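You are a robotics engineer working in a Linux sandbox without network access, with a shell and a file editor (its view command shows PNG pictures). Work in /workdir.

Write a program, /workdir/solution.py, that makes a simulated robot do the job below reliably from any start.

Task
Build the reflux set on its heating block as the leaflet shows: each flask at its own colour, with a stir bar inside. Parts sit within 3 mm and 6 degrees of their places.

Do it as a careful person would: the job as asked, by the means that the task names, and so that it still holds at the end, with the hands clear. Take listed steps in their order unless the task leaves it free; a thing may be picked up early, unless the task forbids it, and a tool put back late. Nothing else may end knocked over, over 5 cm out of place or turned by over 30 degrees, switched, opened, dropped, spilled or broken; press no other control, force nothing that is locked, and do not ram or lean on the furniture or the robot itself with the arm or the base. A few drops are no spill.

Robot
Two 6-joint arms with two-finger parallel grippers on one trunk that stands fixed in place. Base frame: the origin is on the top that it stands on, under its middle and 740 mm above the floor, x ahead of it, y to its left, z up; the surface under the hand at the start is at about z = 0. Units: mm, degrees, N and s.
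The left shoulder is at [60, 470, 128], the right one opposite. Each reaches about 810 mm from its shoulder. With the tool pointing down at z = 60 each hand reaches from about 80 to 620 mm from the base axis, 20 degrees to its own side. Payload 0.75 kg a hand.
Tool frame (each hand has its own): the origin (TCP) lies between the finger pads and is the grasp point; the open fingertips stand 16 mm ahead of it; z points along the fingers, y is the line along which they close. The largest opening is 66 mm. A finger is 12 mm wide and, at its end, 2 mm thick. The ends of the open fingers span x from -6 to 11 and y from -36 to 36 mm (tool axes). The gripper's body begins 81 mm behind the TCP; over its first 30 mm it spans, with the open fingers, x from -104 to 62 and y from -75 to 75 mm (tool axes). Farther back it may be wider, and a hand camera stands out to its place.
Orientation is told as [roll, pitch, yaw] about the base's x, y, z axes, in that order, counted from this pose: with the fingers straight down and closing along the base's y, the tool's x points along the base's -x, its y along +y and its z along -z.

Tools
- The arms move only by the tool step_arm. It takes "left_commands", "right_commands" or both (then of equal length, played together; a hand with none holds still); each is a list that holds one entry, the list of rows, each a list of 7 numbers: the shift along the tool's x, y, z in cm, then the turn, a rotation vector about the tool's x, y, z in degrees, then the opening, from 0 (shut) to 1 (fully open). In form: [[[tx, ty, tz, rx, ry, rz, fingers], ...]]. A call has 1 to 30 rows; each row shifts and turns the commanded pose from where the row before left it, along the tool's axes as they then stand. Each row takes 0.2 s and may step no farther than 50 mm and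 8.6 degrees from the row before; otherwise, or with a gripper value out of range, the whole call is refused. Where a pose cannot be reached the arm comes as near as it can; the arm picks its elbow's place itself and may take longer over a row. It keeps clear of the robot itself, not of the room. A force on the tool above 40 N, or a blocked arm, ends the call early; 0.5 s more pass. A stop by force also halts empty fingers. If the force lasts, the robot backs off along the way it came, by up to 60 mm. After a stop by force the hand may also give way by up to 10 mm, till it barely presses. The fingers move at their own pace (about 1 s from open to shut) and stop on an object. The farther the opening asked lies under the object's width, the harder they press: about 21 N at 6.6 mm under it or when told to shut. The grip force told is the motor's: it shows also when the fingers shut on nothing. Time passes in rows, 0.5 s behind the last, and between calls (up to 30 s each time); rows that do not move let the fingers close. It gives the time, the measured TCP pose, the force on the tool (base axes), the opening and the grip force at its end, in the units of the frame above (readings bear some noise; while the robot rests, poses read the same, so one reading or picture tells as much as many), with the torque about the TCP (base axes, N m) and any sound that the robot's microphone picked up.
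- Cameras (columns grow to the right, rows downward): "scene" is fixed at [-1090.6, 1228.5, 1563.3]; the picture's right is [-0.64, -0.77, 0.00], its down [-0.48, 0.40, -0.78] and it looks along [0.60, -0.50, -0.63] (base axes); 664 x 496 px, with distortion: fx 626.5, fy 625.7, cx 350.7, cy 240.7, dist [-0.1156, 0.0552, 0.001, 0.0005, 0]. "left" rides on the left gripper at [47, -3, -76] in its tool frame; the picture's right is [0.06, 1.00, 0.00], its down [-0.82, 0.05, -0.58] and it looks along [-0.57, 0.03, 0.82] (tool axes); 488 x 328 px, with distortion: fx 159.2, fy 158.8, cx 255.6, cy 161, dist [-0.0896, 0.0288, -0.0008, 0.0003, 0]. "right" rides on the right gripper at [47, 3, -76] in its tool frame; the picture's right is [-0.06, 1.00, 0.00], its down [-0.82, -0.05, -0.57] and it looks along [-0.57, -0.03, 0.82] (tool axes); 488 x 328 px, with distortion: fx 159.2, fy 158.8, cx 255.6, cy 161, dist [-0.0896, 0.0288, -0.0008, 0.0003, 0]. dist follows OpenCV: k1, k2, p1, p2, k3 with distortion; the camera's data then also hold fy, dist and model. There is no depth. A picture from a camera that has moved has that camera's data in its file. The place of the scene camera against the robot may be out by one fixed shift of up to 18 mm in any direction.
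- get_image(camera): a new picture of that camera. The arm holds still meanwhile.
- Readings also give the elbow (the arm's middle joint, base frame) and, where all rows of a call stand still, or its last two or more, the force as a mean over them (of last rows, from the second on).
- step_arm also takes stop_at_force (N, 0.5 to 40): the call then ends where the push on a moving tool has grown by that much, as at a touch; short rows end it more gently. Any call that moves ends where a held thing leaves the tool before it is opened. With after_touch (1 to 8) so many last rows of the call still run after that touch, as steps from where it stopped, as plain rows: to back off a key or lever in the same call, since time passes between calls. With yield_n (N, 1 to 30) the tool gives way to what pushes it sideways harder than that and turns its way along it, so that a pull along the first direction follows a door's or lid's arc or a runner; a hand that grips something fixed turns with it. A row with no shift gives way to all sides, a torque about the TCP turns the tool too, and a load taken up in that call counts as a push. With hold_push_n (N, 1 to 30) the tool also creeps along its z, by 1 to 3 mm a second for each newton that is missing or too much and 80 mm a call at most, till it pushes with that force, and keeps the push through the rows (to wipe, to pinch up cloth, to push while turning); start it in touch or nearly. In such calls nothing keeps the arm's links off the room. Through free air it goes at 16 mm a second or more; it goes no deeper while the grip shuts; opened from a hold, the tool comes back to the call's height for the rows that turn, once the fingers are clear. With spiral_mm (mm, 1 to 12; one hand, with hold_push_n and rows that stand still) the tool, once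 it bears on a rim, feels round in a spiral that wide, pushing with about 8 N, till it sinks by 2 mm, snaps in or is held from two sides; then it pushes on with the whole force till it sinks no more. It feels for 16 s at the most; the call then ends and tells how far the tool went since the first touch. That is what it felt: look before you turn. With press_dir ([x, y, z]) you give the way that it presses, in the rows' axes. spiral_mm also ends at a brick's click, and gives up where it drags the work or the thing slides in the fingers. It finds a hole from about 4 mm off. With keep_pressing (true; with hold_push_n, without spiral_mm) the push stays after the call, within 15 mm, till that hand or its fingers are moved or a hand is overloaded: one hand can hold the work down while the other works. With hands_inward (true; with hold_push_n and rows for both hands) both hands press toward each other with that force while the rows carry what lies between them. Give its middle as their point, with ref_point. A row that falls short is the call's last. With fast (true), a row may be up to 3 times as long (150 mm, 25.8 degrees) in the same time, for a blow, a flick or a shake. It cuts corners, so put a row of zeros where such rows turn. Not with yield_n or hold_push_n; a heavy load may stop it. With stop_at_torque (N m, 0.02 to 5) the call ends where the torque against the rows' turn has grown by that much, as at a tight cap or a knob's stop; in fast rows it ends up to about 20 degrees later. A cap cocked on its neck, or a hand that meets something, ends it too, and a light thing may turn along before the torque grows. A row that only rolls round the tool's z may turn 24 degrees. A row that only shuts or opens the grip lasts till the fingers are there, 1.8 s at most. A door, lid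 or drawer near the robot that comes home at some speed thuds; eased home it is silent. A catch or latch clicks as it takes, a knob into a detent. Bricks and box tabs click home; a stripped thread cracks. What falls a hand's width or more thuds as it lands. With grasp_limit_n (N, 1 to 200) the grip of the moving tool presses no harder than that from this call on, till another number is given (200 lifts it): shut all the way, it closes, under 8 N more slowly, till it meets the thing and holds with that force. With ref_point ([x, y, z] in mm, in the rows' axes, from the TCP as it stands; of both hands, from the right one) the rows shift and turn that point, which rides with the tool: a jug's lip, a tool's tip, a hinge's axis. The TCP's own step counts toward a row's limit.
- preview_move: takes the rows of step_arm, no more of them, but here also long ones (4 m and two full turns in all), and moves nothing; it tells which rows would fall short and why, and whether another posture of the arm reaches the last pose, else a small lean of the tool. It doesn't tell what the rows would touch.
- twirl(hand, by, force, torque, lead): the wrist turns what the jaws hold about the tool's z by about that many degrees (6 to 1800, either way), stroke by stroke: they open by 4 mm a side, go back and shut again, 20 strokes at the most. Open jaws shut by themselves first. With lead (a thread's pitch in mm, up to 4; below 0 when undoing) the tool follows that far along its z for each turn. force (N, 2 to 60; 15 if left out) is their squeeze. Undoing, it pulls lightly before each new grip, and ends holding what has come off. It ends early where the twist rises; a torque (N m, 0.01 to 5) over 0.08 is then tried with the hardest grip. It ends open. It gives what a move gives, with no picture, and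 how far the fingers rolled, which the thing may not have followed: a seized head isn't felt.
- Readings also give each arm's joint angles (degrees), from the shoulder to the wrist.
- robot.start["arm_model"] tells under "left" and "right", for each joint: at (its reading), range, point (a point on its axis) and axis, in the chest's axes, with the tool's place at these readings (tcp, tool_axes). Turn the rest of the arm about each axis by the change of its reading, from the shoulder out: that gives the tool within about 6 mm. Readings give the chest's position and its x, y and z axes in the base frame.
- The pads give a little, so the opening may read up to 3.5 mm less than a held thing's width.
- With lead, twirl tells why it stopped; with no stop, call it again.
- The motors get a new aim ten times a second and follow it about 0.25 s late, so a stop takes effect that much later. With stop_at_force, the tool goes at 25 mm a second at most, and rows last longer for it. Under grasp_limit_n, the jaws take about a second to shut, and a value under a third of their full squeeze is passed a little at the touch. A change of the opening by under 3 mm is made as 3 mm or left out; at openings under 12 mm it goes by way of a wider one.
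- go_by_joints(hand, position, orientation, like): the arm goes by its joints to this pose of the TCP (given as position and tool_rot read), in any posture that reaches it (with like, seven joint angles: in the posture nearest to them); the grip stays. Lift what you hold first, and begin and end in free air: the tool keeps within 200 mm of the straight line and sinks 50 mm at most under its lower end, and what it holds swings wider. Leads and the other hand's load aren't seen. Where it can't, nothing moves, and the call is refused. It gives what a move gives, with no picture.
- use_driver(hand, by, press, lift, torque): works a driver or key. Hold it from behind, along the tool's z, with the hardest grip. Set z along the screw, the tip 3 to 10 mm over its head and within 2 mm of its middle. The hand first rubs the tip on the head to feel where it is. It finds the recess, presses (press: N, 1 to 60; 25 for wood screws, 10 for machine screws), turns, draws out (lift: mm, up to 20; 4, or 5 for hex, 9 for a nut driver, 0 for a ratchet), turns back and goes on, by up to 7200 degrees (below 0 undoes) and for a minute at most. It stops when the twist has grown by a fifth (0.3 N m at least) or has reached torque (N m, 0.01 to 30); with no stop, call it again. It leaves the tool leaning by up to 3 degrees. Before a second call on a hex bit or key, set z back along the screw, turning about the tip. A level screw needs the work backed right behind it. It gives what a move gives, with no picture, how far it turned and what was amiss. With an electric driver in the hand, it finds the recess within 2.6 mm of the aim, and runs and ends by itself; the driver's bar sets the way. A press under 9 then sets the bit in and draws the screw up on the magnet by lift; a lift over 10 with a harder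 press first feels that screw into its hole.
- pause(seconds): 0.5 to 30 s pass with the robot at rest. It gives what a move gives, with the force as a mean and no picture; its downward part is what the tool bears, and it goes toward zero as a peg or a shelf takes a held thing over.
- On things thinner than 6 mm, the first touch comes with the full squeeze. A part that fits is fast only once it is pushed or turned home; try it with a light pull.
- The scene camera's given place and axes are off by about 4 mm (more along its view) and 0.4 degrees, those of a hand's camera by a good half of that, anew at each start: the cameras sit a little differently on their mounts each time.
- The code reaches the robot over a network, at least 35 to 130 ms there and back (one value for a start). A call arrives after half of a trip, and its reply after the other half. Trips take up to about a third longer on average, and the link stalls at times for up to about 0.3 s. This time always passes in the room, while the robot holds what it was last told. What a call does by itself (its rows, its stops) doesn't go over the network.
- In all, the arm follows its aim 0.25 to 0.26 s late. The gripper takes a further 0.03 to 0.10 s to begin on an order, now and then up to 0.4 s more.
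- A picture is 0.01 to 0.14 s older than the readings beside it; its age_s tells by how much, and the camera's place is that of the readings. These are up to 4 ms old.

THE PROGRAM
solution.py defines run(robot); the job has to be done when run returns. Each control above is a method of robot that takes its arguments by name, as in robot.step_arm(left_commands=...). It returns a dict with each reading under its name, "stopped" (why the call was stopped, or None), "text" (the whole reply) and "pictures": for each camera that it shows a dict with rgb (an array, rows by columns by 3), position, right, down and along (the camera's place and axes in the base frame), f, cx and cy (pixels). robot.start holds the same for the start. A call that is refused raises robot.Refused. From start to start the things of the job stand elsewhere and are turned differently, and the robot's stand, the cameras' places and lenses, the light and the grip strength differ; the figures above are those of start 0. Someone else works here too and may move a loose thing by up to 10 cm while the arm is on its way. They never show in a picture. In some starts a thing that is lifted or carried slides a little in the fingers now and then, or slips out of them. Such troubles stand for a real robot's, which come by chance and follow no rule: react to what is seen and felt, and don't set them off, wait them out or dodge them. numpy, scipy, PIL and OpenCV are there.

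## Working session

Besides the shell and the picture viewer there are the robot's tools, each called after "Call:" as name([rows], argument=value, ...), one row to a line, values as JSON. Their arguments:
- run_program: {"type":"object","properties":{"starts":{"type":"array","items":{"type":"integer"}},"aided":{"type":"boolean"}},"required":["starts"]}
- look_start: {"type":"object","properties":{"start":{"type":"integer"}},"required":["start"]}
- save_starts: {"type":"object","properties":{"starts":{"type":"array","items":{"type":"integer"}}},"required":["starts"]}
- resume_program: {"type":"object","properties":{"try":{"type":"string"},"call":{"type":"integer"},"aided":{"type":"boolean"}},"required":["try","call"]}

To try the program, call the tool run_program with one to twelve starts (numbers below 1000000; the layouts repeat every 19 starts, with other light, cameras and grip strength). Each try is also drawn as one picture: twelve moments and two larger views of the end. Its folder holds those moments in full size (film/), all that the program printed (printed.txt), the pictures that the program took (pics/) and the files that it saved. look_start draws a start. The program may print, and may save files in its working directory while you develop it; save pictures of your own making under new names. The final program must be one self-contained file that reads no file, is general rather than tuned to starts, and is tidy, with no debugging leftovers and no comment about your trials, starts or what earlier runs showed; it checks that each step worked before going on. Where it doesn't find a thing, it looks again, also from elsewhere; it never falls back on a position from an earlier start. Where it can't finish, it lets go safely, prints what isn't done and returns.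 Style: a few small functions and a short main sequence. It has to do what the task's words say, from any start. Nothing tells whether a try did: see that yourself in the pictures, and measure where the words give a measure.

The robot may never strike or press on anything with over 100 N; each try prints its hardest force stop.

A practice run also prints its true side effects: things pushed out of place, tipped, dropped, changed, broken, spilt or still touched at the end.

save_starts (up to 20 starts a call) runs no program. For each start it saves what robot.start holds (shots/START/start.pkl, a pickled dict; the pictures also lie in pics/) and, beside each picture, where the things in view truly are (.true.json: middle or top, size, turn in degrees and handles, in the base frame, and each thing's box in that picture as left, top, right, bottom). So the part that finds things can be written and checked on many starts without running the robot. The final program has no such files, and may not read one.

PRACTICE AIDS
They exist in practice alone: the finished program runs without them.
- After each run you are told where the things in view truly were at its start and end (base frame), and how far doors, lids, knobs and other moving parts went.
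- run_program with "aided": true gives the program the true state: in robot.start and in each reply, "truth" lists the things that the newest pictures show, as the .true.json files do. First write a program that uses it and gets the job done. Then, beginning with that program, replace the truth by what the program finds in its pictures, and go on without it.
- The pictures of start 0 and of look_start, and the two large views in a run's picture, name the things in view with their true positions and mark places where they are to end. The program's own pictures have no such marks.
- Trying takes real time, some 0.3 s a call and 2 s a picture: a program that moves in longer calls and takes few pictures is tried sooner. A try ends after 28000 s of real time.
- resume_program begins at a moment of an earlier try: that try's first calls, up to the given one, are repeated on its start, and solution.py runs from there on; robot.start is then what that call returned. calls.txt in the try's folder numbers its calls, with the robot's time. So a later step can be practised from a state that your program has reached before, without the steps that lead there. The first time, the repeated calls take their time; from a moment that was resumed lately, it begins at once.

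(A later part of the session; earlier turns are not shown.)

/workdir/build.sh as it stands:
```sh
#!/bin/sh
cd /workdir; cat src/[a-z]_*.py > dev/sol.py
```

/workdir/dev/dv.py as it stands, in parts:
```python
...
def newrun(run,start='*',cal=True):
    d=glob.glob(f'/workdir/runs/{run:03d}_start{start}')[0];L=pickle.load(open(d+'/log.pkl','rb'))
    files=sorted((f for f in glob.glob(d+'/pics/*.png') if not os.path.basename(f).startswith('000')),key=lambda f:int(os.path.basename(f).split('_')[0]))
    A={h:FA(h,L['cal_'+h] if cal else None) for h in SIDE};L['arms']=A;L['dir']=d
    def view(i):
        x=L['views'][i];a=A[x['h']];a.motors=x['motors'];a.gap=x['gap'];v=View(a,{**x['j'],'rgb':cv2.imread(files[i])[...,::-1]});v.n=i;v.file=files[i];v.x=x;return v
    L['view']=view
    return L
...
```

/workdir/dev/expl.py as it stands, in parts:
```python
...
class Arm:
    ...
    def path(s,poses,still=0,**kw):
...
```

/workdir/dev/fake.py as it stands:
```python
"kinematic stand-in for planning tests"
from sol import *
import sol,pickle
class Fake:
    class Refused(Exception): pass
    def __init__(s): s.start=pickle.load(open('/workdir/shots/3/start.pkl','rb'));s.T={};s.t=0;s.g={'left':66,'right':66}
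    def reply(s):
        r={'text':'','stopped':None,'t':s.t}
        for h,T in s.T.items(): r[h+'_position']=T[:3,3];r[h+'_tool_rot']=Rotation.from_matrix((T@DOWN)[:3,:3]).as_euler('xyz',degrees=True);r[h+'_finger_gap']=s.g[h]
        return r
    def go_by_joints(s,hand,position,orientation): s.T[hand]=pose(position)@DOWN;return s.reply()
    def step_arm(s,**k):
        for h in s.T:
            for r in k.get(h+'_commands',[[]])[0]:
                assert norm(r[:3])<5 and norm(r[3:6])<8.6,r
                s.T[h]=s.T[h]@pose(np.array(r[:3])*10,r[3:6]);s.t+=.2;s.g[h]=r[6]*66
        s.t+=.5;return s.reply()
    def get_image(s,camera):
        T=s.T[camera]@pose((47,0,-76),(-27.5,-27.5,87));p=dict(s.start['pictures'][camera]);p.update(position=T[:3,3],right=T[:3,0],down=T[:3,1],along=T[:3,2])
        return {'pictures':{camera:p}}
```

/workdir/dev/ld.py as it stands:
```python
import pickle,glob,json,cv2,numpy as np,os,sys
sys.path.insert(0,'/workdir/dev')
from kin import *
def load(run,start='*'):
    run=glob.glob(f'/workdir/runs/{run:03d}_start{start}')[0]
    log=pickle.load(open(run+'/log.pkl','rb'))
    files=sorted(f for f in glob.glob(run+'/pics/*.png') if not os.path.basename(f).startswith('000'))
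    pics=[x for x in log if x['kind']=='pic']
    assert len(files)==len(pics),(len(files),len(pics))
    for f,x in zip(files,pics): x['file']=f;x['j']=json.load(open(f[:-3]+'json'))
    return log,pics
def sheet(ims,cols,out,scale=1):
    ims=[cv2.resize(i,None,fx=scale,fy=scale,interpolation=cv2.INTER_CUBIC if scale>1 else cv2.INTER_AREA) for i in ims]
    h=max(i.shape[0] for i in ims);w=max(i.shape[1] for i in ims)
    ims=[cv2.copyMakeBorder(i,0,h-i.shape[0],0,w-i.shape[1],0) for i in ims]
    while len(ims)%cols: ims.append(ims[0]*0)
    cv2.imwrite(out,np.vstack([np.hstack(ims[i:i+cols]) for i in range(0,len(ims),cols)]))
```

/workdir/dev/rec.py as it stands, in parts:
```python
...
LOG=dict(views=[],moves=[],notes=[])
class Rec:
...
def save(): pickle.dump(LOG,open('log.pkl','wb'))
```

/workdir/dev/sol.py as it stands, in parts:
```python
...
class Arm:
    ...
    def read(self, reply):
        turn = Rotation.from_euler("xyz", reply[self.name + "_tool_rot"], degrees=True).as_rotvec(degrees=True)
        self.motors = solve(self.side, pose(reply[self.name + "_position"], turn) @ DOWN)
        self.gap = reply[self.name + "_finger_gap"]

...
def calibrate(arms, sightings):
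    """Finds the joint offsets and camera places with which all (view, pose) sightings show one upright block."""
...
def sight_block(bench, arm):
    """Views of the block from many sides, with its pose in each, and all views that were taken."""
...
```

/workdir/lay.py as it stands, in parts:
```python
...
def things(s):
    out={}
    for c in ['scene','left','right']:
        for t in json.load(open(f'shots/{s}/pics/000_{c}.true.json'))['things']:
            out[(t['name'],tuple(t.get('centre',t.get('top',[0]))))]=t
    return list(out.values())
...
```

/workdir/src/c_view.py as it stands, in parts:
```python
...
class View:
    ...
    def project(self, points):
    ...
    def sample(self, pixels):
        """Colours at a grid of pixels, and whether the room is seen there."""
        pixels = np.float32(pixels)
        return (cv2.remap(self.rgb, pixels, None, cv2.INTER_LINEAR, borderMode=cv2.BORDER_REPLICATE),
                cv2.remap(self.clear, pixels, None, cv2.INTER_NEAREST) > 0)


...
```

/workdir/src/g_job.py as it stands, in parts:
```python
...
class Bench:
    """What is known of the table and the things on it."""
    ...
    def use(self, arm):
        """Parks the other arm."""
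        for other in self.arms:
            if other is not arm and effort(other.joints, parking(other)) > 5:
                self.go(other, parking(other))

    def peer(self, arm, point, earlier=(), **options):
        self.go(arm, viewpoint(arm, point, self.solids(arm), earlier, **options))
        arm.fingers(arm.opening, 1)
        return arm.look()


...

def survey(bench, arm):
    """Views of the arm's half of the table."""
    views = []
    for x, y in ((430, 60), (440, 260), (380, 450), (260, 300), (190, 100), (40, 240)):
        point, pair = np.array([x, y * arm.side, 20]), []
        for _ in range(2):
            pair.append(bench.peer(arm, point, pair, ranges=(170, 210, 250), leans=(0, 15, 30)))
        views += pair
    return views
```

View /workdir/v/a.png

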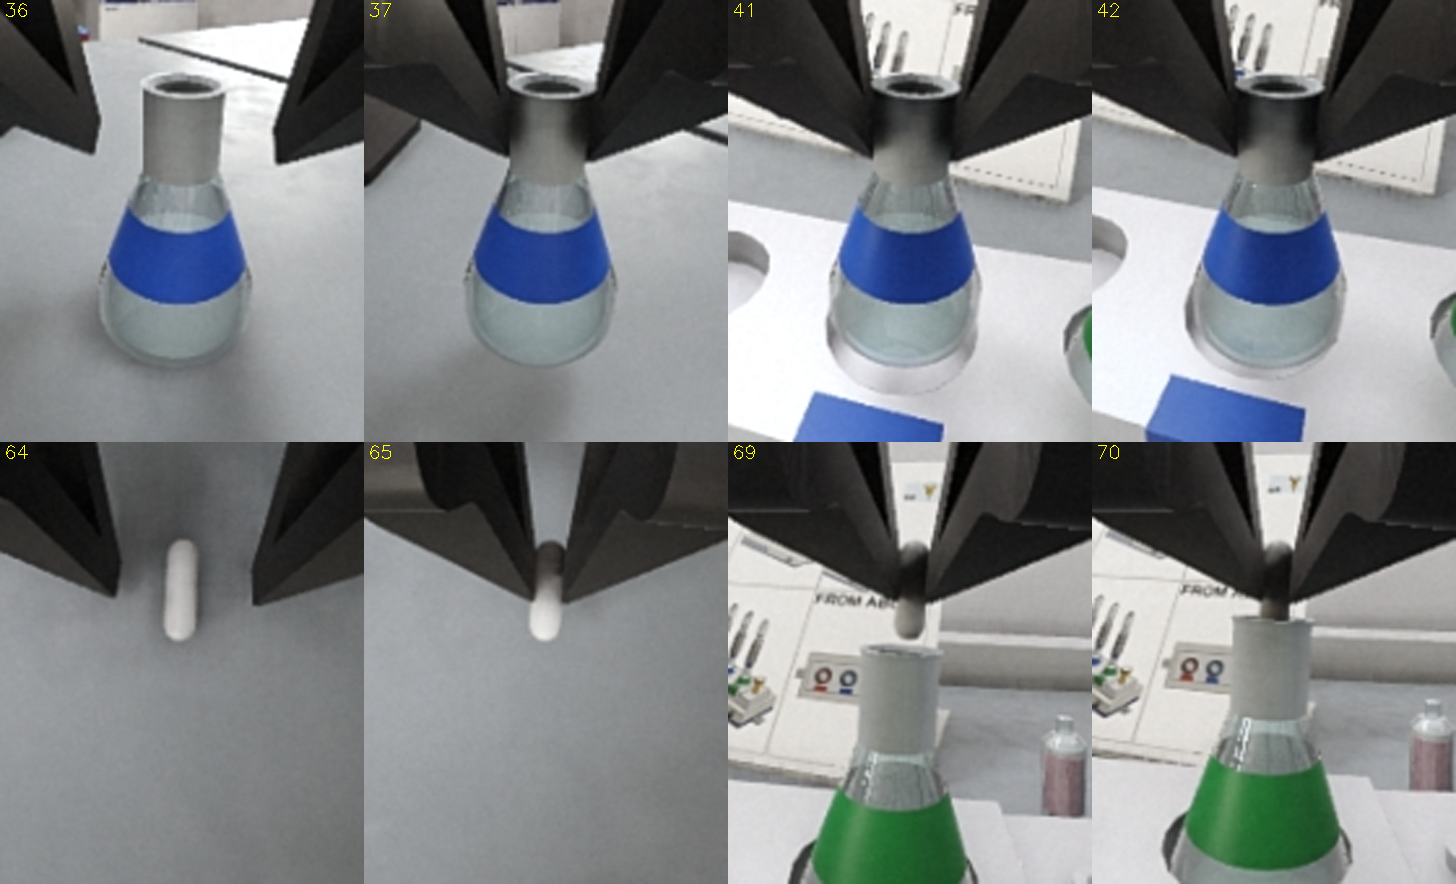

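View /workdir/v/b.png

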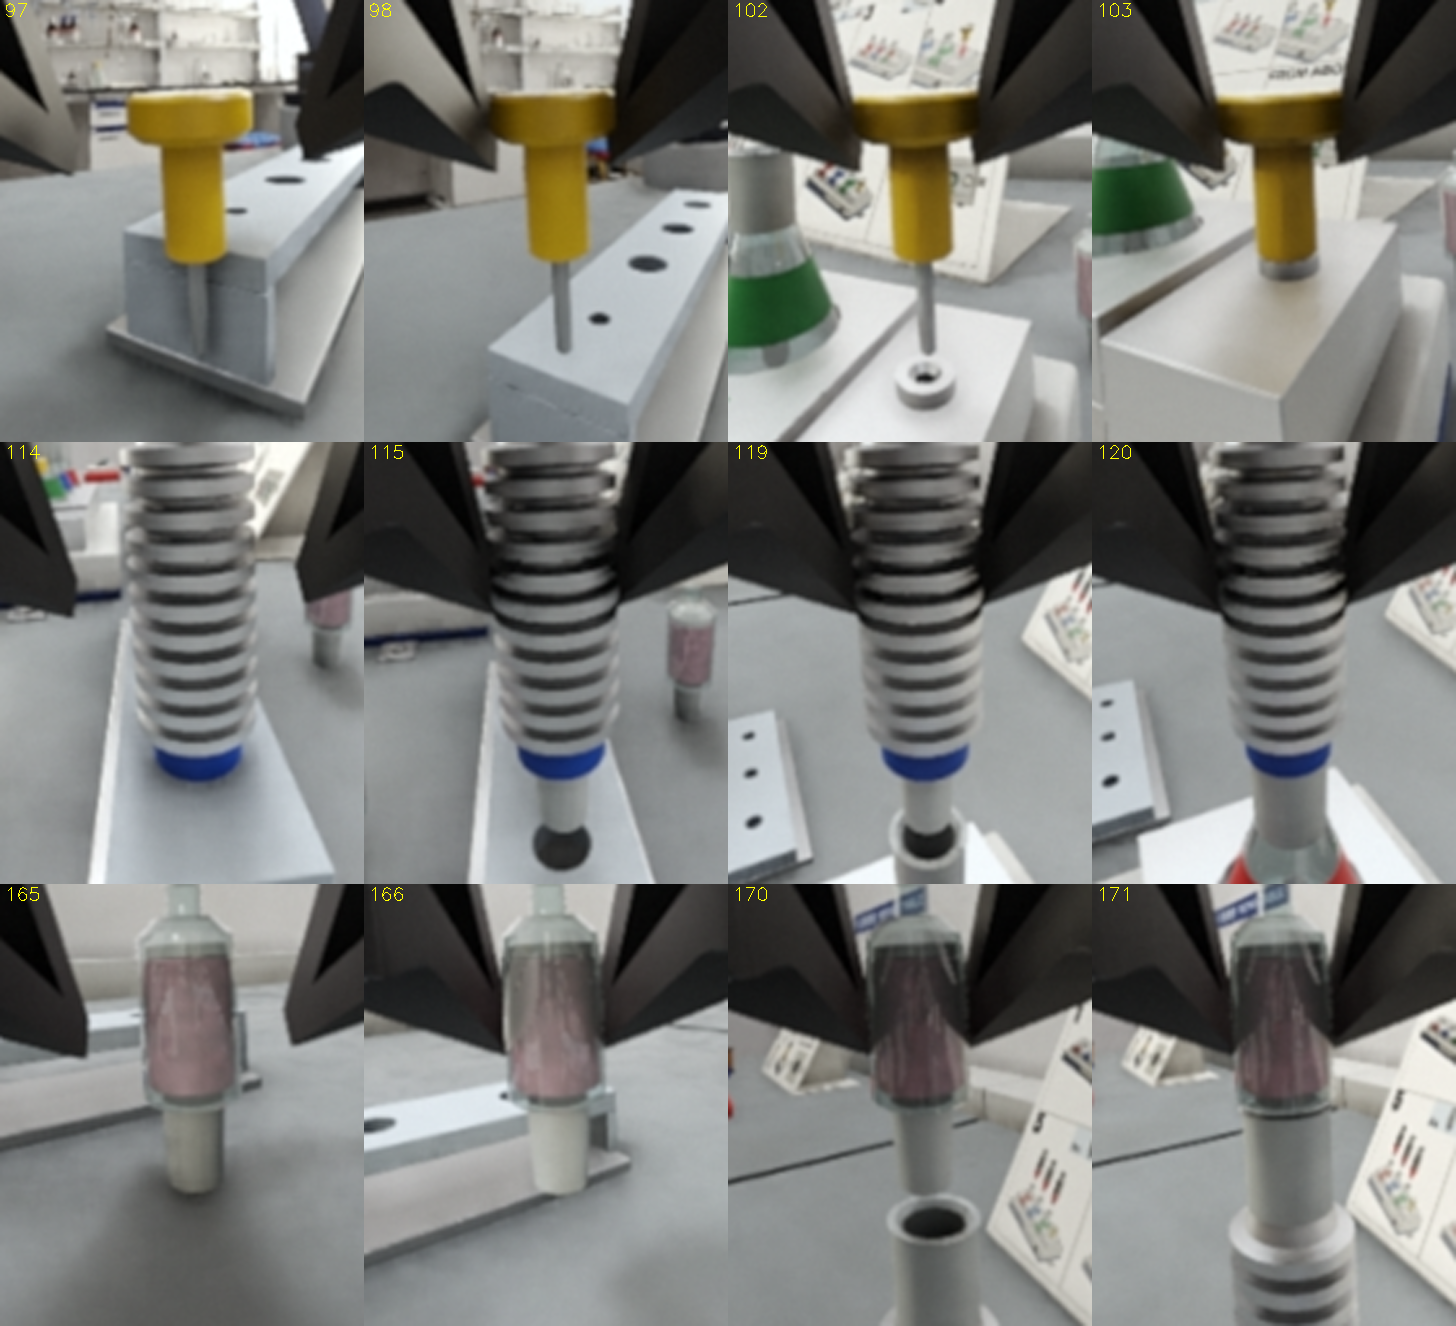

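```bash
cd /workdir
python3 - <<'E'
import re
p='/workdir/src/g_job.py';s=open(p).read()
a=s.index('def survey');
s=s[:a]+'''def survey(bench, arm):
    """Views of the arm's half of the table, two of each patch."""
    views = []
    for x, y in ((300, 70), (450, 70), (450, 250), (430, 430), (280, 450), (300, 260), (160, 330), (10, 270), (30, 140), (160, 130)):
        point, pair = np.array([x, y * arm.side, 20]), []
        for _ in range(2):
            pair.append(bench.peer(arm, point, pair, ranges=(170, 210, 250), leans=(0, 15, 30)))
        views += pair
    return views
'''
open(p,'w').write(s)
E
./build.sh; cd dev; cat > t2.py <<'E'
from fake import *
import time
from dv import newrun
mask=newrun(8,3)['view'](16).clear
r=Fake();b=Bench(r);V=[];t=time.time()
for a in b.arms: b.use(a);V+=survey(b,a)
print(r.t,time.time()-t)
x,y=np.meshgrid(np.arange(600,-100,-2.),np.arange(620,-620,-2.),indexing='ij');P=np.stack([x,y,0*x+5],-1)
n=0
for v in V:
    v.clear=mask;c,k=v.sample(v.project(P));n=n+(k&(norm(P-v.camera[:3,3],axis=-1)<380))
im=cv2.applyColorMap(np.uint8(n.clip(0,10)*25),cv2.COLORMAP_JET)
import os;os.chdir('/workdir');import sys;sys.path.insert(0,'.');import lay
for s in range(19):
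    for t in lay.things(s):
        if 'stand' in t['name'] or 'leaf' in t['name']: continue
        cv2.circle(im,(int((620-t['centre'][1])/2),int((600-t['centre'][0])/2)),2,(255,255,255),-1)
cv2.imwrite('/workdir/v/a.png',im)
E
python3 t2.py
```

```text
137.5000000000005 1.217881441116333
```

View /workdir/v/a.png

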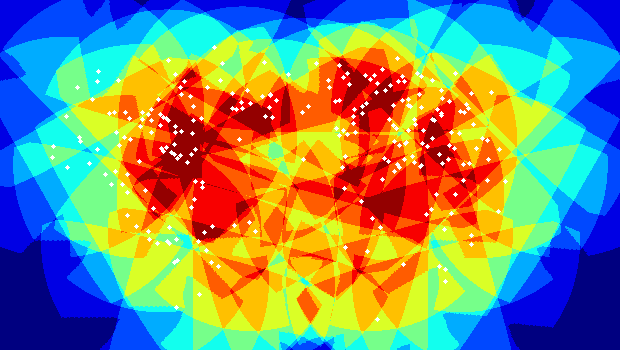

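```bash
cd /workdir; cat > dev/x1.py <<'E'
from rec import *
from sol import *
def run(robot):
    robot=Rec(robot)
    try:
        b=Bench(robot);S=[]
        for arm in b.arms:
            b.use(arm);s,v=sight_block(b,arm);S+=s;v2=survey(b,arm)
        LOG['block']=B=calibrate(b.arms,S)
    finally: save()
E
cat solution.py; sed -i 's/x2/x1/' solution.py; df -h /workdir | tail -1; du -sh runs/008_start3
```

```text
import sys
sys.path.insert(0,'/workdir/dev')
from x2 import run
/dev/vda        252G  1.6G   80G   2% /
16M	runs/008_start3
```

Call:
run_program(starts=[190,191,192,193,194,195,196,197,198,199], aided=true)

```text
start 190: the program ran to its end; ended at 270 s after 209 calls; force stops 0; side effects: none; picture: runs/010_start190/film.png
truly, at the start (base frame, mm): red-banded flask middle [363.0, 362.0, 34.0], turned 108.0 degrees; short stir bar middle [231.0, 376.0, 4.0], turned -156.0 degrees; air condenser middle [388.0, -200.0, 70.0], turned -96.0 degrees; guard tube middle [266.0, -178.0, 34.0], turned -111.0 degrees; blue-banded flask middle [285.0, 516.0, 34.0], turned 126.0 degrees; short stir bar middle [312.0, 271.0, 4.0], turned -27.0 degrees; air condenser middle [382.0, -255.0, 70.0], turned -96.0 degrees; guard tube middle [400.0, 67.0, 34.0], turned 143.0 degrees; green-banded flask middle [381.0, 147.0, 34.0], turned -126.0 degrees; short stir bar middle [74.0, 218.0, 4.0], turned -118.0 degrees; air condenser middle [376.0, -309.0, 70.0], turned -96.0 degrees; guard tube middle [281.0, -356.0, 34.0], turned 161.0 degrees; dial thermometer middle [367.0, -86.0, 9.0], turned -94.0 degrees; guard tube stand middle [218.0, -240.0, 17.0], turned -90.0 degrees; condenser stand middle [382.0, -255.0, 15.0], turned -96.0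 degrees; reflux leaflet middle [568.0, 124.0, 133.0], turned -86.0 degrees
truly, at the end (base frame, mm): red-banded flask middle [363.0, 362.0, 34.0], turned 108.0 degrees; short stir bar middle [231.0, 376.0, 4.0], turned -156.0 degrees; air condenser middle [388.0, -200.0, 70.0], turned -96.0 degrees; guard tube middle [266.0, -178.0, 34.0], turned -111.0 degrees; blue-banded flask middle [285.0, 516.0, 34.0], turned 126.0 degrees; short stir bar middle [312.0, 271.0, 4.0], turned -27.0 degrees; air condenser middle [382.0, -255.0, 70.0], turned -96.0 degrees; guard tube middle [400.0, 67.0, 34.0], turned 143.0 degrees; green-banded flask middle [381.0, 147.0, 34.0], turned -126.0 degrees; short stir bar middle [74.0, 218.0, 4.0], turned -118.0 degrees; air condenser middle [376.0, -309.0, 70.0], turned -96.0 degrees; guard tube middle [281.0, -356.0, 34.0], turned 161.0 degrees; dial thermometer middle [367.0, -86.0, 9.0], turned -94.0 degrees; guard tube stand middle [218.0, -240.0, 17.0], turned -90.0 degrees; condenser stand middle [382.0, -255.0, 15.0], turned -96.0 degrees; stir bar stand middle [123.0, 216.0, 7.0], turned -116.0 degrees

start 191: the program ran to its end; ended at 240 s after 200 calls; force stops 0; side effects: none; picture: runs/010_start191/film.png
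truly, at the start (base frame, mm): red-banded flask middle [291.0, 271.0, 34.0], turned -98.0 degrees; short stir bar middle [309.0, 381.0, 4.0], turned 142.0 degrees; air condenser middle [284.0, -149.0, 70.0], turned -86.0 degrees; guard tube middle [72.0, -187.0, 34.0], turned 175.0 degrees; blue-banded flask middle [251.0, 366.0, 34.0], turned 98.0 degrees; short stir bar middle [12.0, 222.0, 4.0], turned -33.0 degrees; air condenser middle [288.0, -204.0, 70.0], turned -86.0 degrees; guard tube middle [320.0, -355.0, 34.0], turned -111.0 degrees; green-banded flask middle [395.0, 138.0, 34.0], turned -158.0 degrees; short stir bar middle [225.0, 216.0, 4.0], turned -98.0 degrees; air condenser middle [291.0, -259.0, 70.0], turned -86.0 degrees; guard tube middle [60.0, -257.0, 34.0], turned 18.0 degrees; dial thermometer middle [387.0, -105.0, 8.0], turned -156.0 degrees; condenser stand middle [288.0, -204.0, 15.0], turned -86.0 degrees; guard tube stand middle [168.0, -240.0, 17.0], turned -90.0 degrees; reflux leaflet middle [557.0, 55.0, 133.0], turned -90.0 degrees
truly, at the end (base frame, mm): red-banded flask middle [291.0, 271.0, 34.0], turned -98.0 degrees; short stir bar middle [309.0, 381.0, 4.0], turned 142.0 degrees; air condenser middle [284.0, -149.0, 70.0], turned -86.0 degrees; guard tube middle [72.0, -187.0, 34.0], turned 175.0 degrees; blue-banded flask middle [251.0, 366.0, 34.0], turned 98.0 degrees; short stir bar middle [12.0, 222.0, 4.0], turned -33.0 degrees; air condenser middle [288.0, -204.0, 70.0], turned -86.0 degrees; guard tube middle [320.0, -355.0, 34.0], turned -111.0 degrees; green-banded flask middle [395.0, 138.0, 34.0], turned -158.0 degrees; short stir bar middle [225.0, 216.0, 4.0], turned -98.0 degrees; air condenser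 middle [291.0, -259.0, 70.0], turned -86.0 degrees; guard tube middle [60.0, -257.0, 34.0], turned 18.0 degrees; dial thermometer middle [387.0, -105.0, 8.0], turned -156.0 degrees; guard tube stand middle [168.0, -240.0, 17.0], turned -90.0 degrees; condenser stand middle [288.0, -204.0, 15.0], turned -86.0 degrees; stir bar stand middle [158.0, 300.0, 7.0], turned -90.0 degrees

start 192: the program ran to its end; ended at 253 s after 207 calls; force stops 0; side effects: none; picture: runs/010_start192/film.png
truly, at the start (base frame, mm): red-banded flask middle [362.0, 335.0, 34.0], turned -96.0 degrees; short stir bar middle [258.0, 390.0, 18.0], turned -90.0 degrees; air condenser middle [469.0, -59.0, 70.0], turned -111.0 degrees; guard tube middle [212.0, -252.0, 34.0], turned -54.0 degrees; blue-banded flask middle [438.0, 425.0, 34.0], turned -60.0 degrees; short stir bar middle [113.0, 282.0, 4.0], turned -174.0 degrees; air condenser middle [449.0, -110.0, 70.0], turned -111.0 degrees; guard tube middle [475.0, 91.0, 34.0], turned -42.0 degrees; green-banded flask middle [473.0, 174.0, 34.0], turned 73.0 degrees; short stir bar middle [156.0, 120.0, 4.0], turned 110.0 degrees; air condenser middle [429.0, -162.0, 70.0], turned -111.0 degrees; guard tube middle [241.0, -144.0, 34.0], turned 93.0 degrees; dial thermometer middle [381.0, -88.0, 9.0], turned 1.0 degrees; guard tube stand middle [286.0, -241.0, 17.0], turned -84.0 degrees; condenser stand middle [449.0, -110.0, 15.0], turned -111.0 degrees; stir bar stand middle [258.0, 350.0, 7.0], turned -90.0 degrees
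truly, at the end (base frame, mm): red-banded flask middle [362.0, 335.0, 34.0], turned -96.0 degrees; short stir bar middle [258.0, 390.0, 18.0], turned -90.0 degrees; air condenser middle [469.0, -59.0, 70.0], turned -111.0 degrees; guard tube middle [212.0, -252.0, 34.0], turned -54.0 degrees; blue-banded flask middle [438.0, 425.0, 34.0], turned -60.0 degrees; short stir bar middle [113.0, 282.0, 4.0], turned -174.0 degrees; air condenser middle [449.0, -110.0, 70.0], turned -111.0 degrees; guard tube middle [475.0, 91.0, 34.0], turned -42.0 degrees; green-banded flask middle [473.0, 174.0, 34.0], turned 73.0 degrees; short stir bar middle [156.0, 120.0, 4.0], turned 110.0 degrees; air condenser middle [429.0, -162.0, 70.0], turned -111.0 degrees; guard tube middle [241.0, -144.0, 34.0], turned 93.0 degrees; dial thermometer middle [381.0, -88.0, 9.0], turned 1.0 degrees; guard tube stand middle [286.0, -241.0, 17.0], turned -84.0 degrees; stir bar stand middle [258.0, 350.0, 7.0], turned -90.0 degrees; condenser stand middle [449.0, -110.0, 15.0], turned -111.0 degrees

start 193: the program ran to its end; ended at 268 s after 222 calls; force stops 0; side effects: none; picture: runs/010_start193/film.png
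truly, at the start (base frame, mm): red-banded flask middle [451.0, 269.0, 34.0], turned -56.0 degrees; air condenser middle [419.0, -150.0, 70.0], turned -121.0 degrees; guard tube middle [352.0, -327.0, 34.0], turned -28.0 degrees; blue-banded flask middle [375.0, 370.0, 34.0], turned -124.0 degrees; short stir bar middle [388.0, 234.0, 4.0], turned -89.0 degrees; air condenser middle [390.0, -197.0, 70.0], turned -121.0 degrees; guard tube middle [240.0, -306.0, 34.0], turned 110.0 degrees; green-banded flask middle [372.0, 300.0, 34.0], turned -74.0 degrees; short stir bar middle [202.0, 231.0, 4.0], turned 25.0 degrees; air condenser middle [362.0, -244.0, 70.0], turned -121.0 degrees; guard tube middle [439.0, -36.0, 34.0], turned 134.0 degrees; dial thermometer middle [198.0, -103.0, 9.0], turned -85.0 degrees; guard tube stand middle [268.0, -190.0, 17.0], turned -90.0 degrees; condenser stand middle [390.0, -197.0, 15.0], turned -121.0 degrees; reflux leaflet middle [609.0, 42.0, 133.0], turned -87.0 degrees; stir bar stand middle [258.0, 350.0, 7.0], turned -90.0 degrees
truly, at the end (base frame, mm): red-banded flask middle [451.0, 269.0, 34.0], turned -56.0 degrees; air condenser middle [419.0, -150.0, 70.0], turned -121.0 degrees; guard tube middle [352.0, -327.0, 34.0], turned -28.0 degrees; blue-banded flask middle [375.0, 370.0, 34.0], turned -124.0 degrees; short stir bar middle [388.0, 234.0, 4.0], turned -89.0 degrees; air condenser middle [390.0, -197.0, 70.0], turned -121.0 degrees; guard tube middle [240.0, -306.0, 34.0], turned 110.0 degrees; green-banded flask middle [372.0, 300.0, 34.0], turned -74.0 degrees; short stir bar middle [202.0, 231.0, 4.0], turned 25.0 degrees; air condenser middle [362.0, -244.0, 70.0], turned -121.0 degrees; guard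 tube middle [439.0, -36.0, 34.0], turned 134.0 degrees; dial thermometer middle [198.0, -103.0, 9.0], turned -85.0 degrees; guard tube stand middle [268.0, -190.0, 17.0], turned -90.0 degrees; stir bar stand middle [258.0, 350.0, 7.0], turned -90.0 degrees; condenser stand middle [390.0, -197.0, 15.0], turned -121.0 degrees

start 194: the program ran to its end; ended at 272 s after 215 calls; force stops 0; side effects: none; picture: runs/010_start194/film.png
truly, at the start (base frame, mm): red-banded flask middle [438.0, 252.0, 34.0], turned -133.0 degrees; short stir bar middle [273.0, 441.0, 4.0], turned -135.0 degrees; air condenser middle [434.0, -134.0, 70.0], turned -88.0 degrees; guard tube middle [173.0, -282.0, 34.0], turned 162.0 degrees; blue-banded flask middle [375.0, 392.0, 34.0], turned 144.0 degrees; short stir bar middle [147.0, 347.0, 4.0], turned 174.0 degrees; air condenser middle [437.0, -189.0, 70.0], turned -88.0 degrees; guard tube middle [473.0, -13.0, 34.0], turned 149.0 degrees; green-banded flask middle [360.0, 318.0, 34.0], turned -64.0 degrees; short stir bar middle [295.0, 278.0, 4.0], turned 101.0 degrees; air condenser middle [439.0, -244.0, 70.0], turned -88.0 degrees; guard tube middle [265.0, -65.0, 34.0], turned 43.0 degrees; dial thermometer middle [302.0, -378.0, 9.0], turned -164.0 degrees; guard tube stand middle [330.0, -229.0, 17.0], turned -85.0 degrees; condenser stand middle [437.0, -189.0, 15.0], turned -88.0 degrees; reflux leaflet middle [644.0, 148.0, 133.0], turned -96.0 degrees
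truly, at the end (base frame, mm): red-banded flask middle [438.0, 252.0, 34.0], turned -133.0 degrees; short stir bar middle [273.0, 441.0, 4.0], turned -135.0 degrees; air condenser middle [434.0, -134.0, 70.0], turned -88.0 degrees; guard tube middle [173.0, -282.0, 34.0], turned 162.0 degrees; blue-banded flask middle [375.0, 392.0, 34.0], turned 144.0 degrees; short stir bar middle [147.0, 347.0, 4.0], turned 174.0 degrees; air condenser middle [437.0, -189.0, 70.0], turned -88.0 degrees; guard tube middle [473.0, -13.0, 34.0], turned 149.0 degrees; green-banded flask middle [360.0, 318.0, 34.0], turned -64.0 degrees; short stir bar middle [295.0, 278.0, 4.0], turned 101.0 degrees; air condenser middle [439.0, -244.0, 70.0], turned -88.0 degrees; guard tube middle [265.0, -65.0, 34.0], turned 43.0 degrees; dial thermometer middle [302.0, -378.0, 9.0], turned -164.0 degrees; guard tube stand middle [330.0, -229.0, 17.0], turned -85.0 degrees; stir bar stand middle [258.0, 350.0, 7.0], turned -90.0 degrees; condenser stand middle [437.0, -189.0, 15.0], turned -88.0 degrees

start 195: the program ran to its end; ended at 246 s after 199 calls; force stops 0; side effects: none; picture: runs/010_start195/film.png
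truly, at the start (base frame, mm): red-banded flask middle [412.0, 257.0, 34.0], turned 36.0 degrees; short stir bar middle [118.0, 286.0, 4.0], turned 135.0 degrees; air condenser middle [445.0, -66.0, 70.0], turned -95.0 degrees; guard tube middle [408.0, 95.0, 34.0], turned -105.0 degrees; blue-banded flask middle [368.0, 488.0, 34.0], turned 58.0 degrees; short stir bar middle [79.0, 265.0, 4.0], turned -114.0 degrees; air condenser middle [441.0, -121.0, 70.0], turned -95.0 degrees; guard tube middle [172.0, -232.0, 34.0], turned -164.0 degrees; green-banded flask middle [336.0, 270.0, 34.0], turned 151.0 degrees; short stir bar middle [67.0, 184.0, 4.0], turned 142.0 degrees; air condenser middle [437.0, -176.0, 70.0], turned -95.0 degrees; guard tube middle [224.0, -69.0, 34.0], turned -115.0 degrees; dial thermometer middle [304.0, -333.0, 9.0], turned -142.0 degrees; guard tube stand middle [326.0, -193.0, 17.0], turned -102.0 degrees; condenser stand middle [441.0, -121.0, 15.0], turned -95.0 degrees; stir bar stand middle [258.0, 350.0, 7.0], turned -90.0 degrees
truly, at the end (base frame, mm): red-banded flask middle [412.0, 257.0, 34.0], turned 36.0 degrees; short stir bar middle [118.0, 286.0, 4.0], turned 135.0 degrees; air condenser middle [445.0, -66.0, 70.0], turned -95.0 degrees; guard tube middle [408.0, 95.0, 34.0], turned -105.0 degrees; blue-banded flask middle [368.0, 488.0, 34.0], turned 58.0 degrees; short stir bar middle [79.0, 265.0, 4.0], turned -114.0 degrees; air condenser middle [441.0, -121.0, 70.0], turned -95.0 degrees; guard tube middle [172.0, -232.0, 34.0], turned -164.0 degrees; green-banded flask middle [336.0, 270.0, 34.0], turned 151.0 degrees; short stir bar middle [67.0, 184.0, 4.0], turned 142.0 degrees; air condenser middle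 [437.0, -176.0, 70.0], turned -95.0 degrees; guard tube middle [224.0, -69.0, 34.0], turned -115.0 degrees; dial thermometer middle [304.0, -333.0, 9.0], turned -142.0 degrees; guard tube stand middle [326.0, -193.0, 17.0], turned -102.0 degrees; stir bar stand middle [258.0, 350.0, 7.0], turned -90.0 degrees; condenser stand middle [441.0, -121.0, 15.0], turned -95.0 degrees

start 196: the program ran to its end; ended at 264 s after 208 calls; force stops 0; side effects: none; picture: runs/010_start196/film.png
truly, at the start (base frame, mm): red-banded flask middle [325.0, 372.0, 34.0], turned -98.0 degrees; short stir bar middle [216.0, 366.0, 4.0], turned -21.0 degrees; air condenser middle [318.0, -169.0, 70.0], turned -95.0 degrees; guard tube middle [398.0, -279.0, 34.0], turned -104.0 degrees; blue-banded flask middle [366.0, 293.0, 34.0], turned 74.0 degrees; short stir bar middle [117.0, 223.0, 18.0], turned -94.0 degrees; air condenser middle [314.0, -224.0, 70.0], turned -95.0 degrees; guard tube middle [129.0, -322.0, 34.0], turned 139.0 degrees; green-banded flask middle [290.0, 259.0, 34.0], turned 73.0 degrees; short stir bar middle [237.0, 230.0, 4.0], turned -48.0 degrees; air condenser middle [310.0, -279.0, 70.0], turned -95.0 degrees; guard tube middle [343.0, -52.0, 34.0], turned 150.0 degrees; dial thermometer middle [401.0, -197.0, 9.0], turned 147.0 degrees; condenser stand middle [314.0, -224.0, 15.0], turned -95.0 degrees; guard tube stand middle [218.0, -240.0, 17.0], turned -90.0 degrees; reflux leaflet middle [529.0, 116.0, 133.0], turned -97.0 degrees
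truly, at the end (base frame, mm): red-banded flask middle [325.0, 372.0, 34.0], turned -98.0 degrees; short stir bar middle [216.0, 366.0, 4.0], turned -21.0 degrees; air condenser middle [318.0, -169.0, 70.0], turned -95.0 degrees; guard tube middle [398.0, -279.0, 34.0], turned -104.0 degrees; blue-banded flask middle [366.0, 293.0, 34.0], turned 74.0 degrees; short stir bar middle [117.0, 223.0, 18.0], turned -94.0 degrees; air condenser middle [314.0, -224.0, 70.0], turned -95.0 degrees; guard tube middle [129.0, -322.0, 34.0], turned 139.0 degrees; green-banded flask middle [290.0, 259.0, 34.0], turned 73.0 degrees; short stir bar middle [237.0, 230.0, 4.0], turned -48.0 degrees; air condenser middle [310.0, -279.0, 70.0], turned -95.0 degrees; guard tube middle [343.0, -52.0, 34.0], turned 150.0 degrees; dial thermometer middle [401.0, -197.0, 9.0], turned 147.0 degrees; guard tube stand middle [218.0, -240.0, 17.0], turned -90.0 degrees; condenser stand middle [314.0, -224.0, 15.0], turned -95.0 degrees; stir bar stand middle [117.0, 223.0, 7.0], turned -94.0 degrees

start 197: the program ran to its end; ended at 251 s after 206 calls; force stops 0; side effects: none; picture: runs/010_start197/film.png
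truly, at the start (base frame, mm): red-banded flask middle [402.0, 303.0, 34.0], turned -85.0 degrees; air condenser middle [362.0, -209.0, 70.0], turned -79.0 degrees; guard tube middle [182.0, -242.0, 34.0], turned -40.0 degrees; blue-banded flask middle [231.0, 397.0, 34.0], turned 96.0 degrees; short stir bar middle [168.0, 214.0, 18.0], turned -72.0 degrees; air condenser middle [373.0, -263.0, 70.0], turned -79.0 degrees; guard tube middle [278.0, -156.0, 34.0], turned 159.0 degrees; green-banded flask middle [414.0, 156.0, 34.0], turned 34.0 degrees; short stir bar middle [412.0, 79.0, 4.0], turned -33.0 degrees; air condenser middle [383.0, -317.0, 70.0], turned -79.0 degrees; guard tube middle [448.0, -223.0, 34.0], turned 163.0 degrees; dial thermometer middle [484.0, -175.0, 9.0], turned -89.0 degrees; guard tube stand middle [268.0, -290.0, 17.0], turned -90.0 degrees; condenser stand middle [373.0, -263.0, 15.0], turned -79.0 degrees; stir bar stand middle [168.0, 214.0, 7.0], turned -72.0 degrees; reflux leaflet middle [617.0, -29.0, 133.0], turned -90.0 degrees
truly, at the end (base frame, mm): red-banded flask middle [402.0, 303.0, 34.0], turned -85.0 degrees; air condenser middle [362.0, -209.0, 70.0], turned -79.0 degrees; guard tube middle [182.0, -242.0, 34.0], turned -40.0 degrees; blue-banded flask middle [231.0, 397.0, 34.0], turned 96.0 degrees; short stir bar middle [168.0, 214.0, 18.0], turned -72.0 degrees; air condenser middle [373.0, -263.0, 70.0], turned -79.0 degrees; guard tube middle [278.0, -156.0, 34.0], turned 159.0 degrees; green-banded flask middle [414.0, 156.0, 34.0], turned 34.0 degrees; air condenser middle [383.0, -317.0, 70.0], turned -79.0 degrees; guard tube middle [448.0, -223.0, 34.0], turned 163.0 degrees; dial thermometer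 middle [484.0, -175.0, 9.0], turned -89.0 degrees; guard tube stand middle [268.0, -290.0, 17.0], turned -90.0 degrees; condenser stand middle [373.0, -263.0, 15.0], turned -79.0 degrees; stir bar stand middle [168.0, 214.0, 7.0], turned -72.0 degrees

start 198: the program ran to its end; ended at 253 s after 220 calls; force stops 0; side effects: none; picture: runs/010_start198/film.png
truly, at the start (base frame, mm): red-banded flask middle [360.0, 284.0, 34.0], turned -63.0 degrees; short stir bar middle [219.0, 329.0, 4.0], turned -176.0 degrees; air condenser middle [258.0, -169.0, 70.0], turned -78.0 degrees; guard tube middle [-38.0, -134.0, 11.0], turned 104.0 degrees; blue-banded flask middle [278.0, 342.0, 34.0], turned -85.0 degrees; short stir bar middle [236.0, 215.0, 4.0], turned -123.0 degrees; air condenser middle [270.0, -223.0, 70.0], turned -78.0 degrees; guard tube middle [339.0, -66.0, 34.0], turned 33.0 degrees; green-banded flask middle [368.0, 90.0, 34.0], turned -119.0 degrees; short stir bar middle [75.0, 198.0, 4.0], turned -168.0 degrees; air condenser middle [281.0, -277.0, 70.0], turned -78.0 degrees; guard tube middle [350.0, -166.0, 34.0], turned 2.0 degrees; dial thermometer middle [323.0, -345.0, 9.0], turned -12.0 degrees; condenser stand middle [270.0, -223.0, 15.0], turned -78.0 degrees; reflux leaflet middle [546.0, 1.0, 133.0], turned -86.0 degrees; guard tube stand middle [54.0, -200.0, 17.0], turned -76.0 degrees
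truly, at the end (base frame, mm): red-banded flask middle [360.0, 284.0, 34.0], turned -63.0 degrees; short stir bar middle [219.0, 329.0, 4.0], turned -176.0 degrees; air condenser middle [258.0, -169.0, 70.0], turned -78.0 degrees; guard tube middle [-38.0, -134.0, 11.0], turned 104.0 degrees; blue-banded flask middle [278.0, 342.0, 34.0], turned -85.0 degrees; short stir bar middle [236.0, 215.0, 4.0], turned -123.0 degrees; air condenser middle [270.0, -223.0, 70.0], turned -78.0 degrees; guard tube middle [339.0, -66.0, 34.0], turned 33.0 degrees; green-banded flask middle [368.0, 90.0, 34.0], turned -119.0 degrees; short stir bar middle [75.0, 198.0, 4.0], turned -168.0 degrees; air condenser middle [281.0, -277.0, 70.0], turned -78.0 degrees; guard tube middle [350.0, -166.0, 34.0], turned 2.0 degrees; dial thermometer middle [323.0, -345.0, 9.0], turned -12.0 degrees; guard tube stand middle [54.0, -200.0, 17.0], turned -76.0 degrees; condenser stand middle [270.0, -223.0, 15.0], turned -78.0 degrees; stir bar stand middle [158.0, 300.0, 7.0], turned -90.0 degrees

start 199: the program ran to its end; ended at 273 s after 213 calls; force stops 0; side effects: none; picture: runs/010_start199/film.png
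truly, at the start (base frame, mm): red-banded flask middle [322.0, 360.0, 34.0], turned 18.0 degrees; short stir bar middle [251.0, 409.0, 4.0], turned -176.0 degrees; air condenser middle [431.0, -79.0, 70.0], turned -107.0 degrees; guard tube middle [365.0, 75.0, 34.0], turned 107.0 degrees; blue-banded flask middle [440.0, 383.0, 34.0], turned 83.0 degrees; short stir bar middle [299.0, 294.0, 4.0], turned -56.0 degrees; air condenser middle [416.0, -132.0, 70.0], turned -107.0 degrees; guard tube middle [178.0, -376.0, 34.0], turned -61.0 degrees; green-banded flask middle [360.0, 234.0, 34.0], turned 23.0 degrees; short stir bar middle [301.0, 229.0, 4.0], turned -31.0 degrees; air condenser middle [400.0, -185.0, 70.0], turned -107.0 degrees; guard tube middle [146.0, -140.0, 34.0], turned 62.0 degrees; dial thermometer middle [238.0, -390.0, 8.0], turned -91.0 degrees; condenser stand middle [416.0, -132.0, 15.0], turned -107.0 degrees; guard tube stand middle [218.0, -240.0, 17.0], turned -90.0 degrees; stir bar stand middle [208.0, 300.0, 7.0], turned -90.0 degrees
truly, at the end (base frame, mm): red-banded flask middle [322.0, 360.0, 34.0], turned 18.0 degrees; short stir bar middle [251.0, 409.0, 4.0], turned -176.0 degrees; air condenser middle [431.0, -79.0, 70.0], turned -107.0 degrees; guard tube middle [365.0, 75.0, 34.0], turned 107.0 degrees; blue-banded flask middle [440.0, 383.0, 34.0], turned 83.0 degrees; short stir bar middle [299.0, 294.0, 4.0], turned -56.0 degrees; air condenser middle [416.0, -132.0, 70.0], turned -107.0 degrees; guard tube middle [178.0, -376.0, 34.0], turned -61.0 degrees; green-banded flask middle [360.0, 234.0, 34.0], turned 23.0 degrees; short stir bar middle [301.0, 229.0, 4.0], turned -31.0 degrees; air condenser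 middle [400.0, -185.0, 70.0], turned -107.0 degrees; guard tube middle [146.0, -140.0, 34.0], turned 62.0 degrees; dial thermometer middle [238.0, -390.0, 8.0], turned -91.0 degrees; guard tube stand middle [218.0, -240.0, 17.0], turned -90.0 degrees; stir bar stand middle [208.0, 300.0, 7.0], turned -90.0 degrees; condenser stand middle [416.0, -132.0, 15.0], turned -107.0 degrees
```

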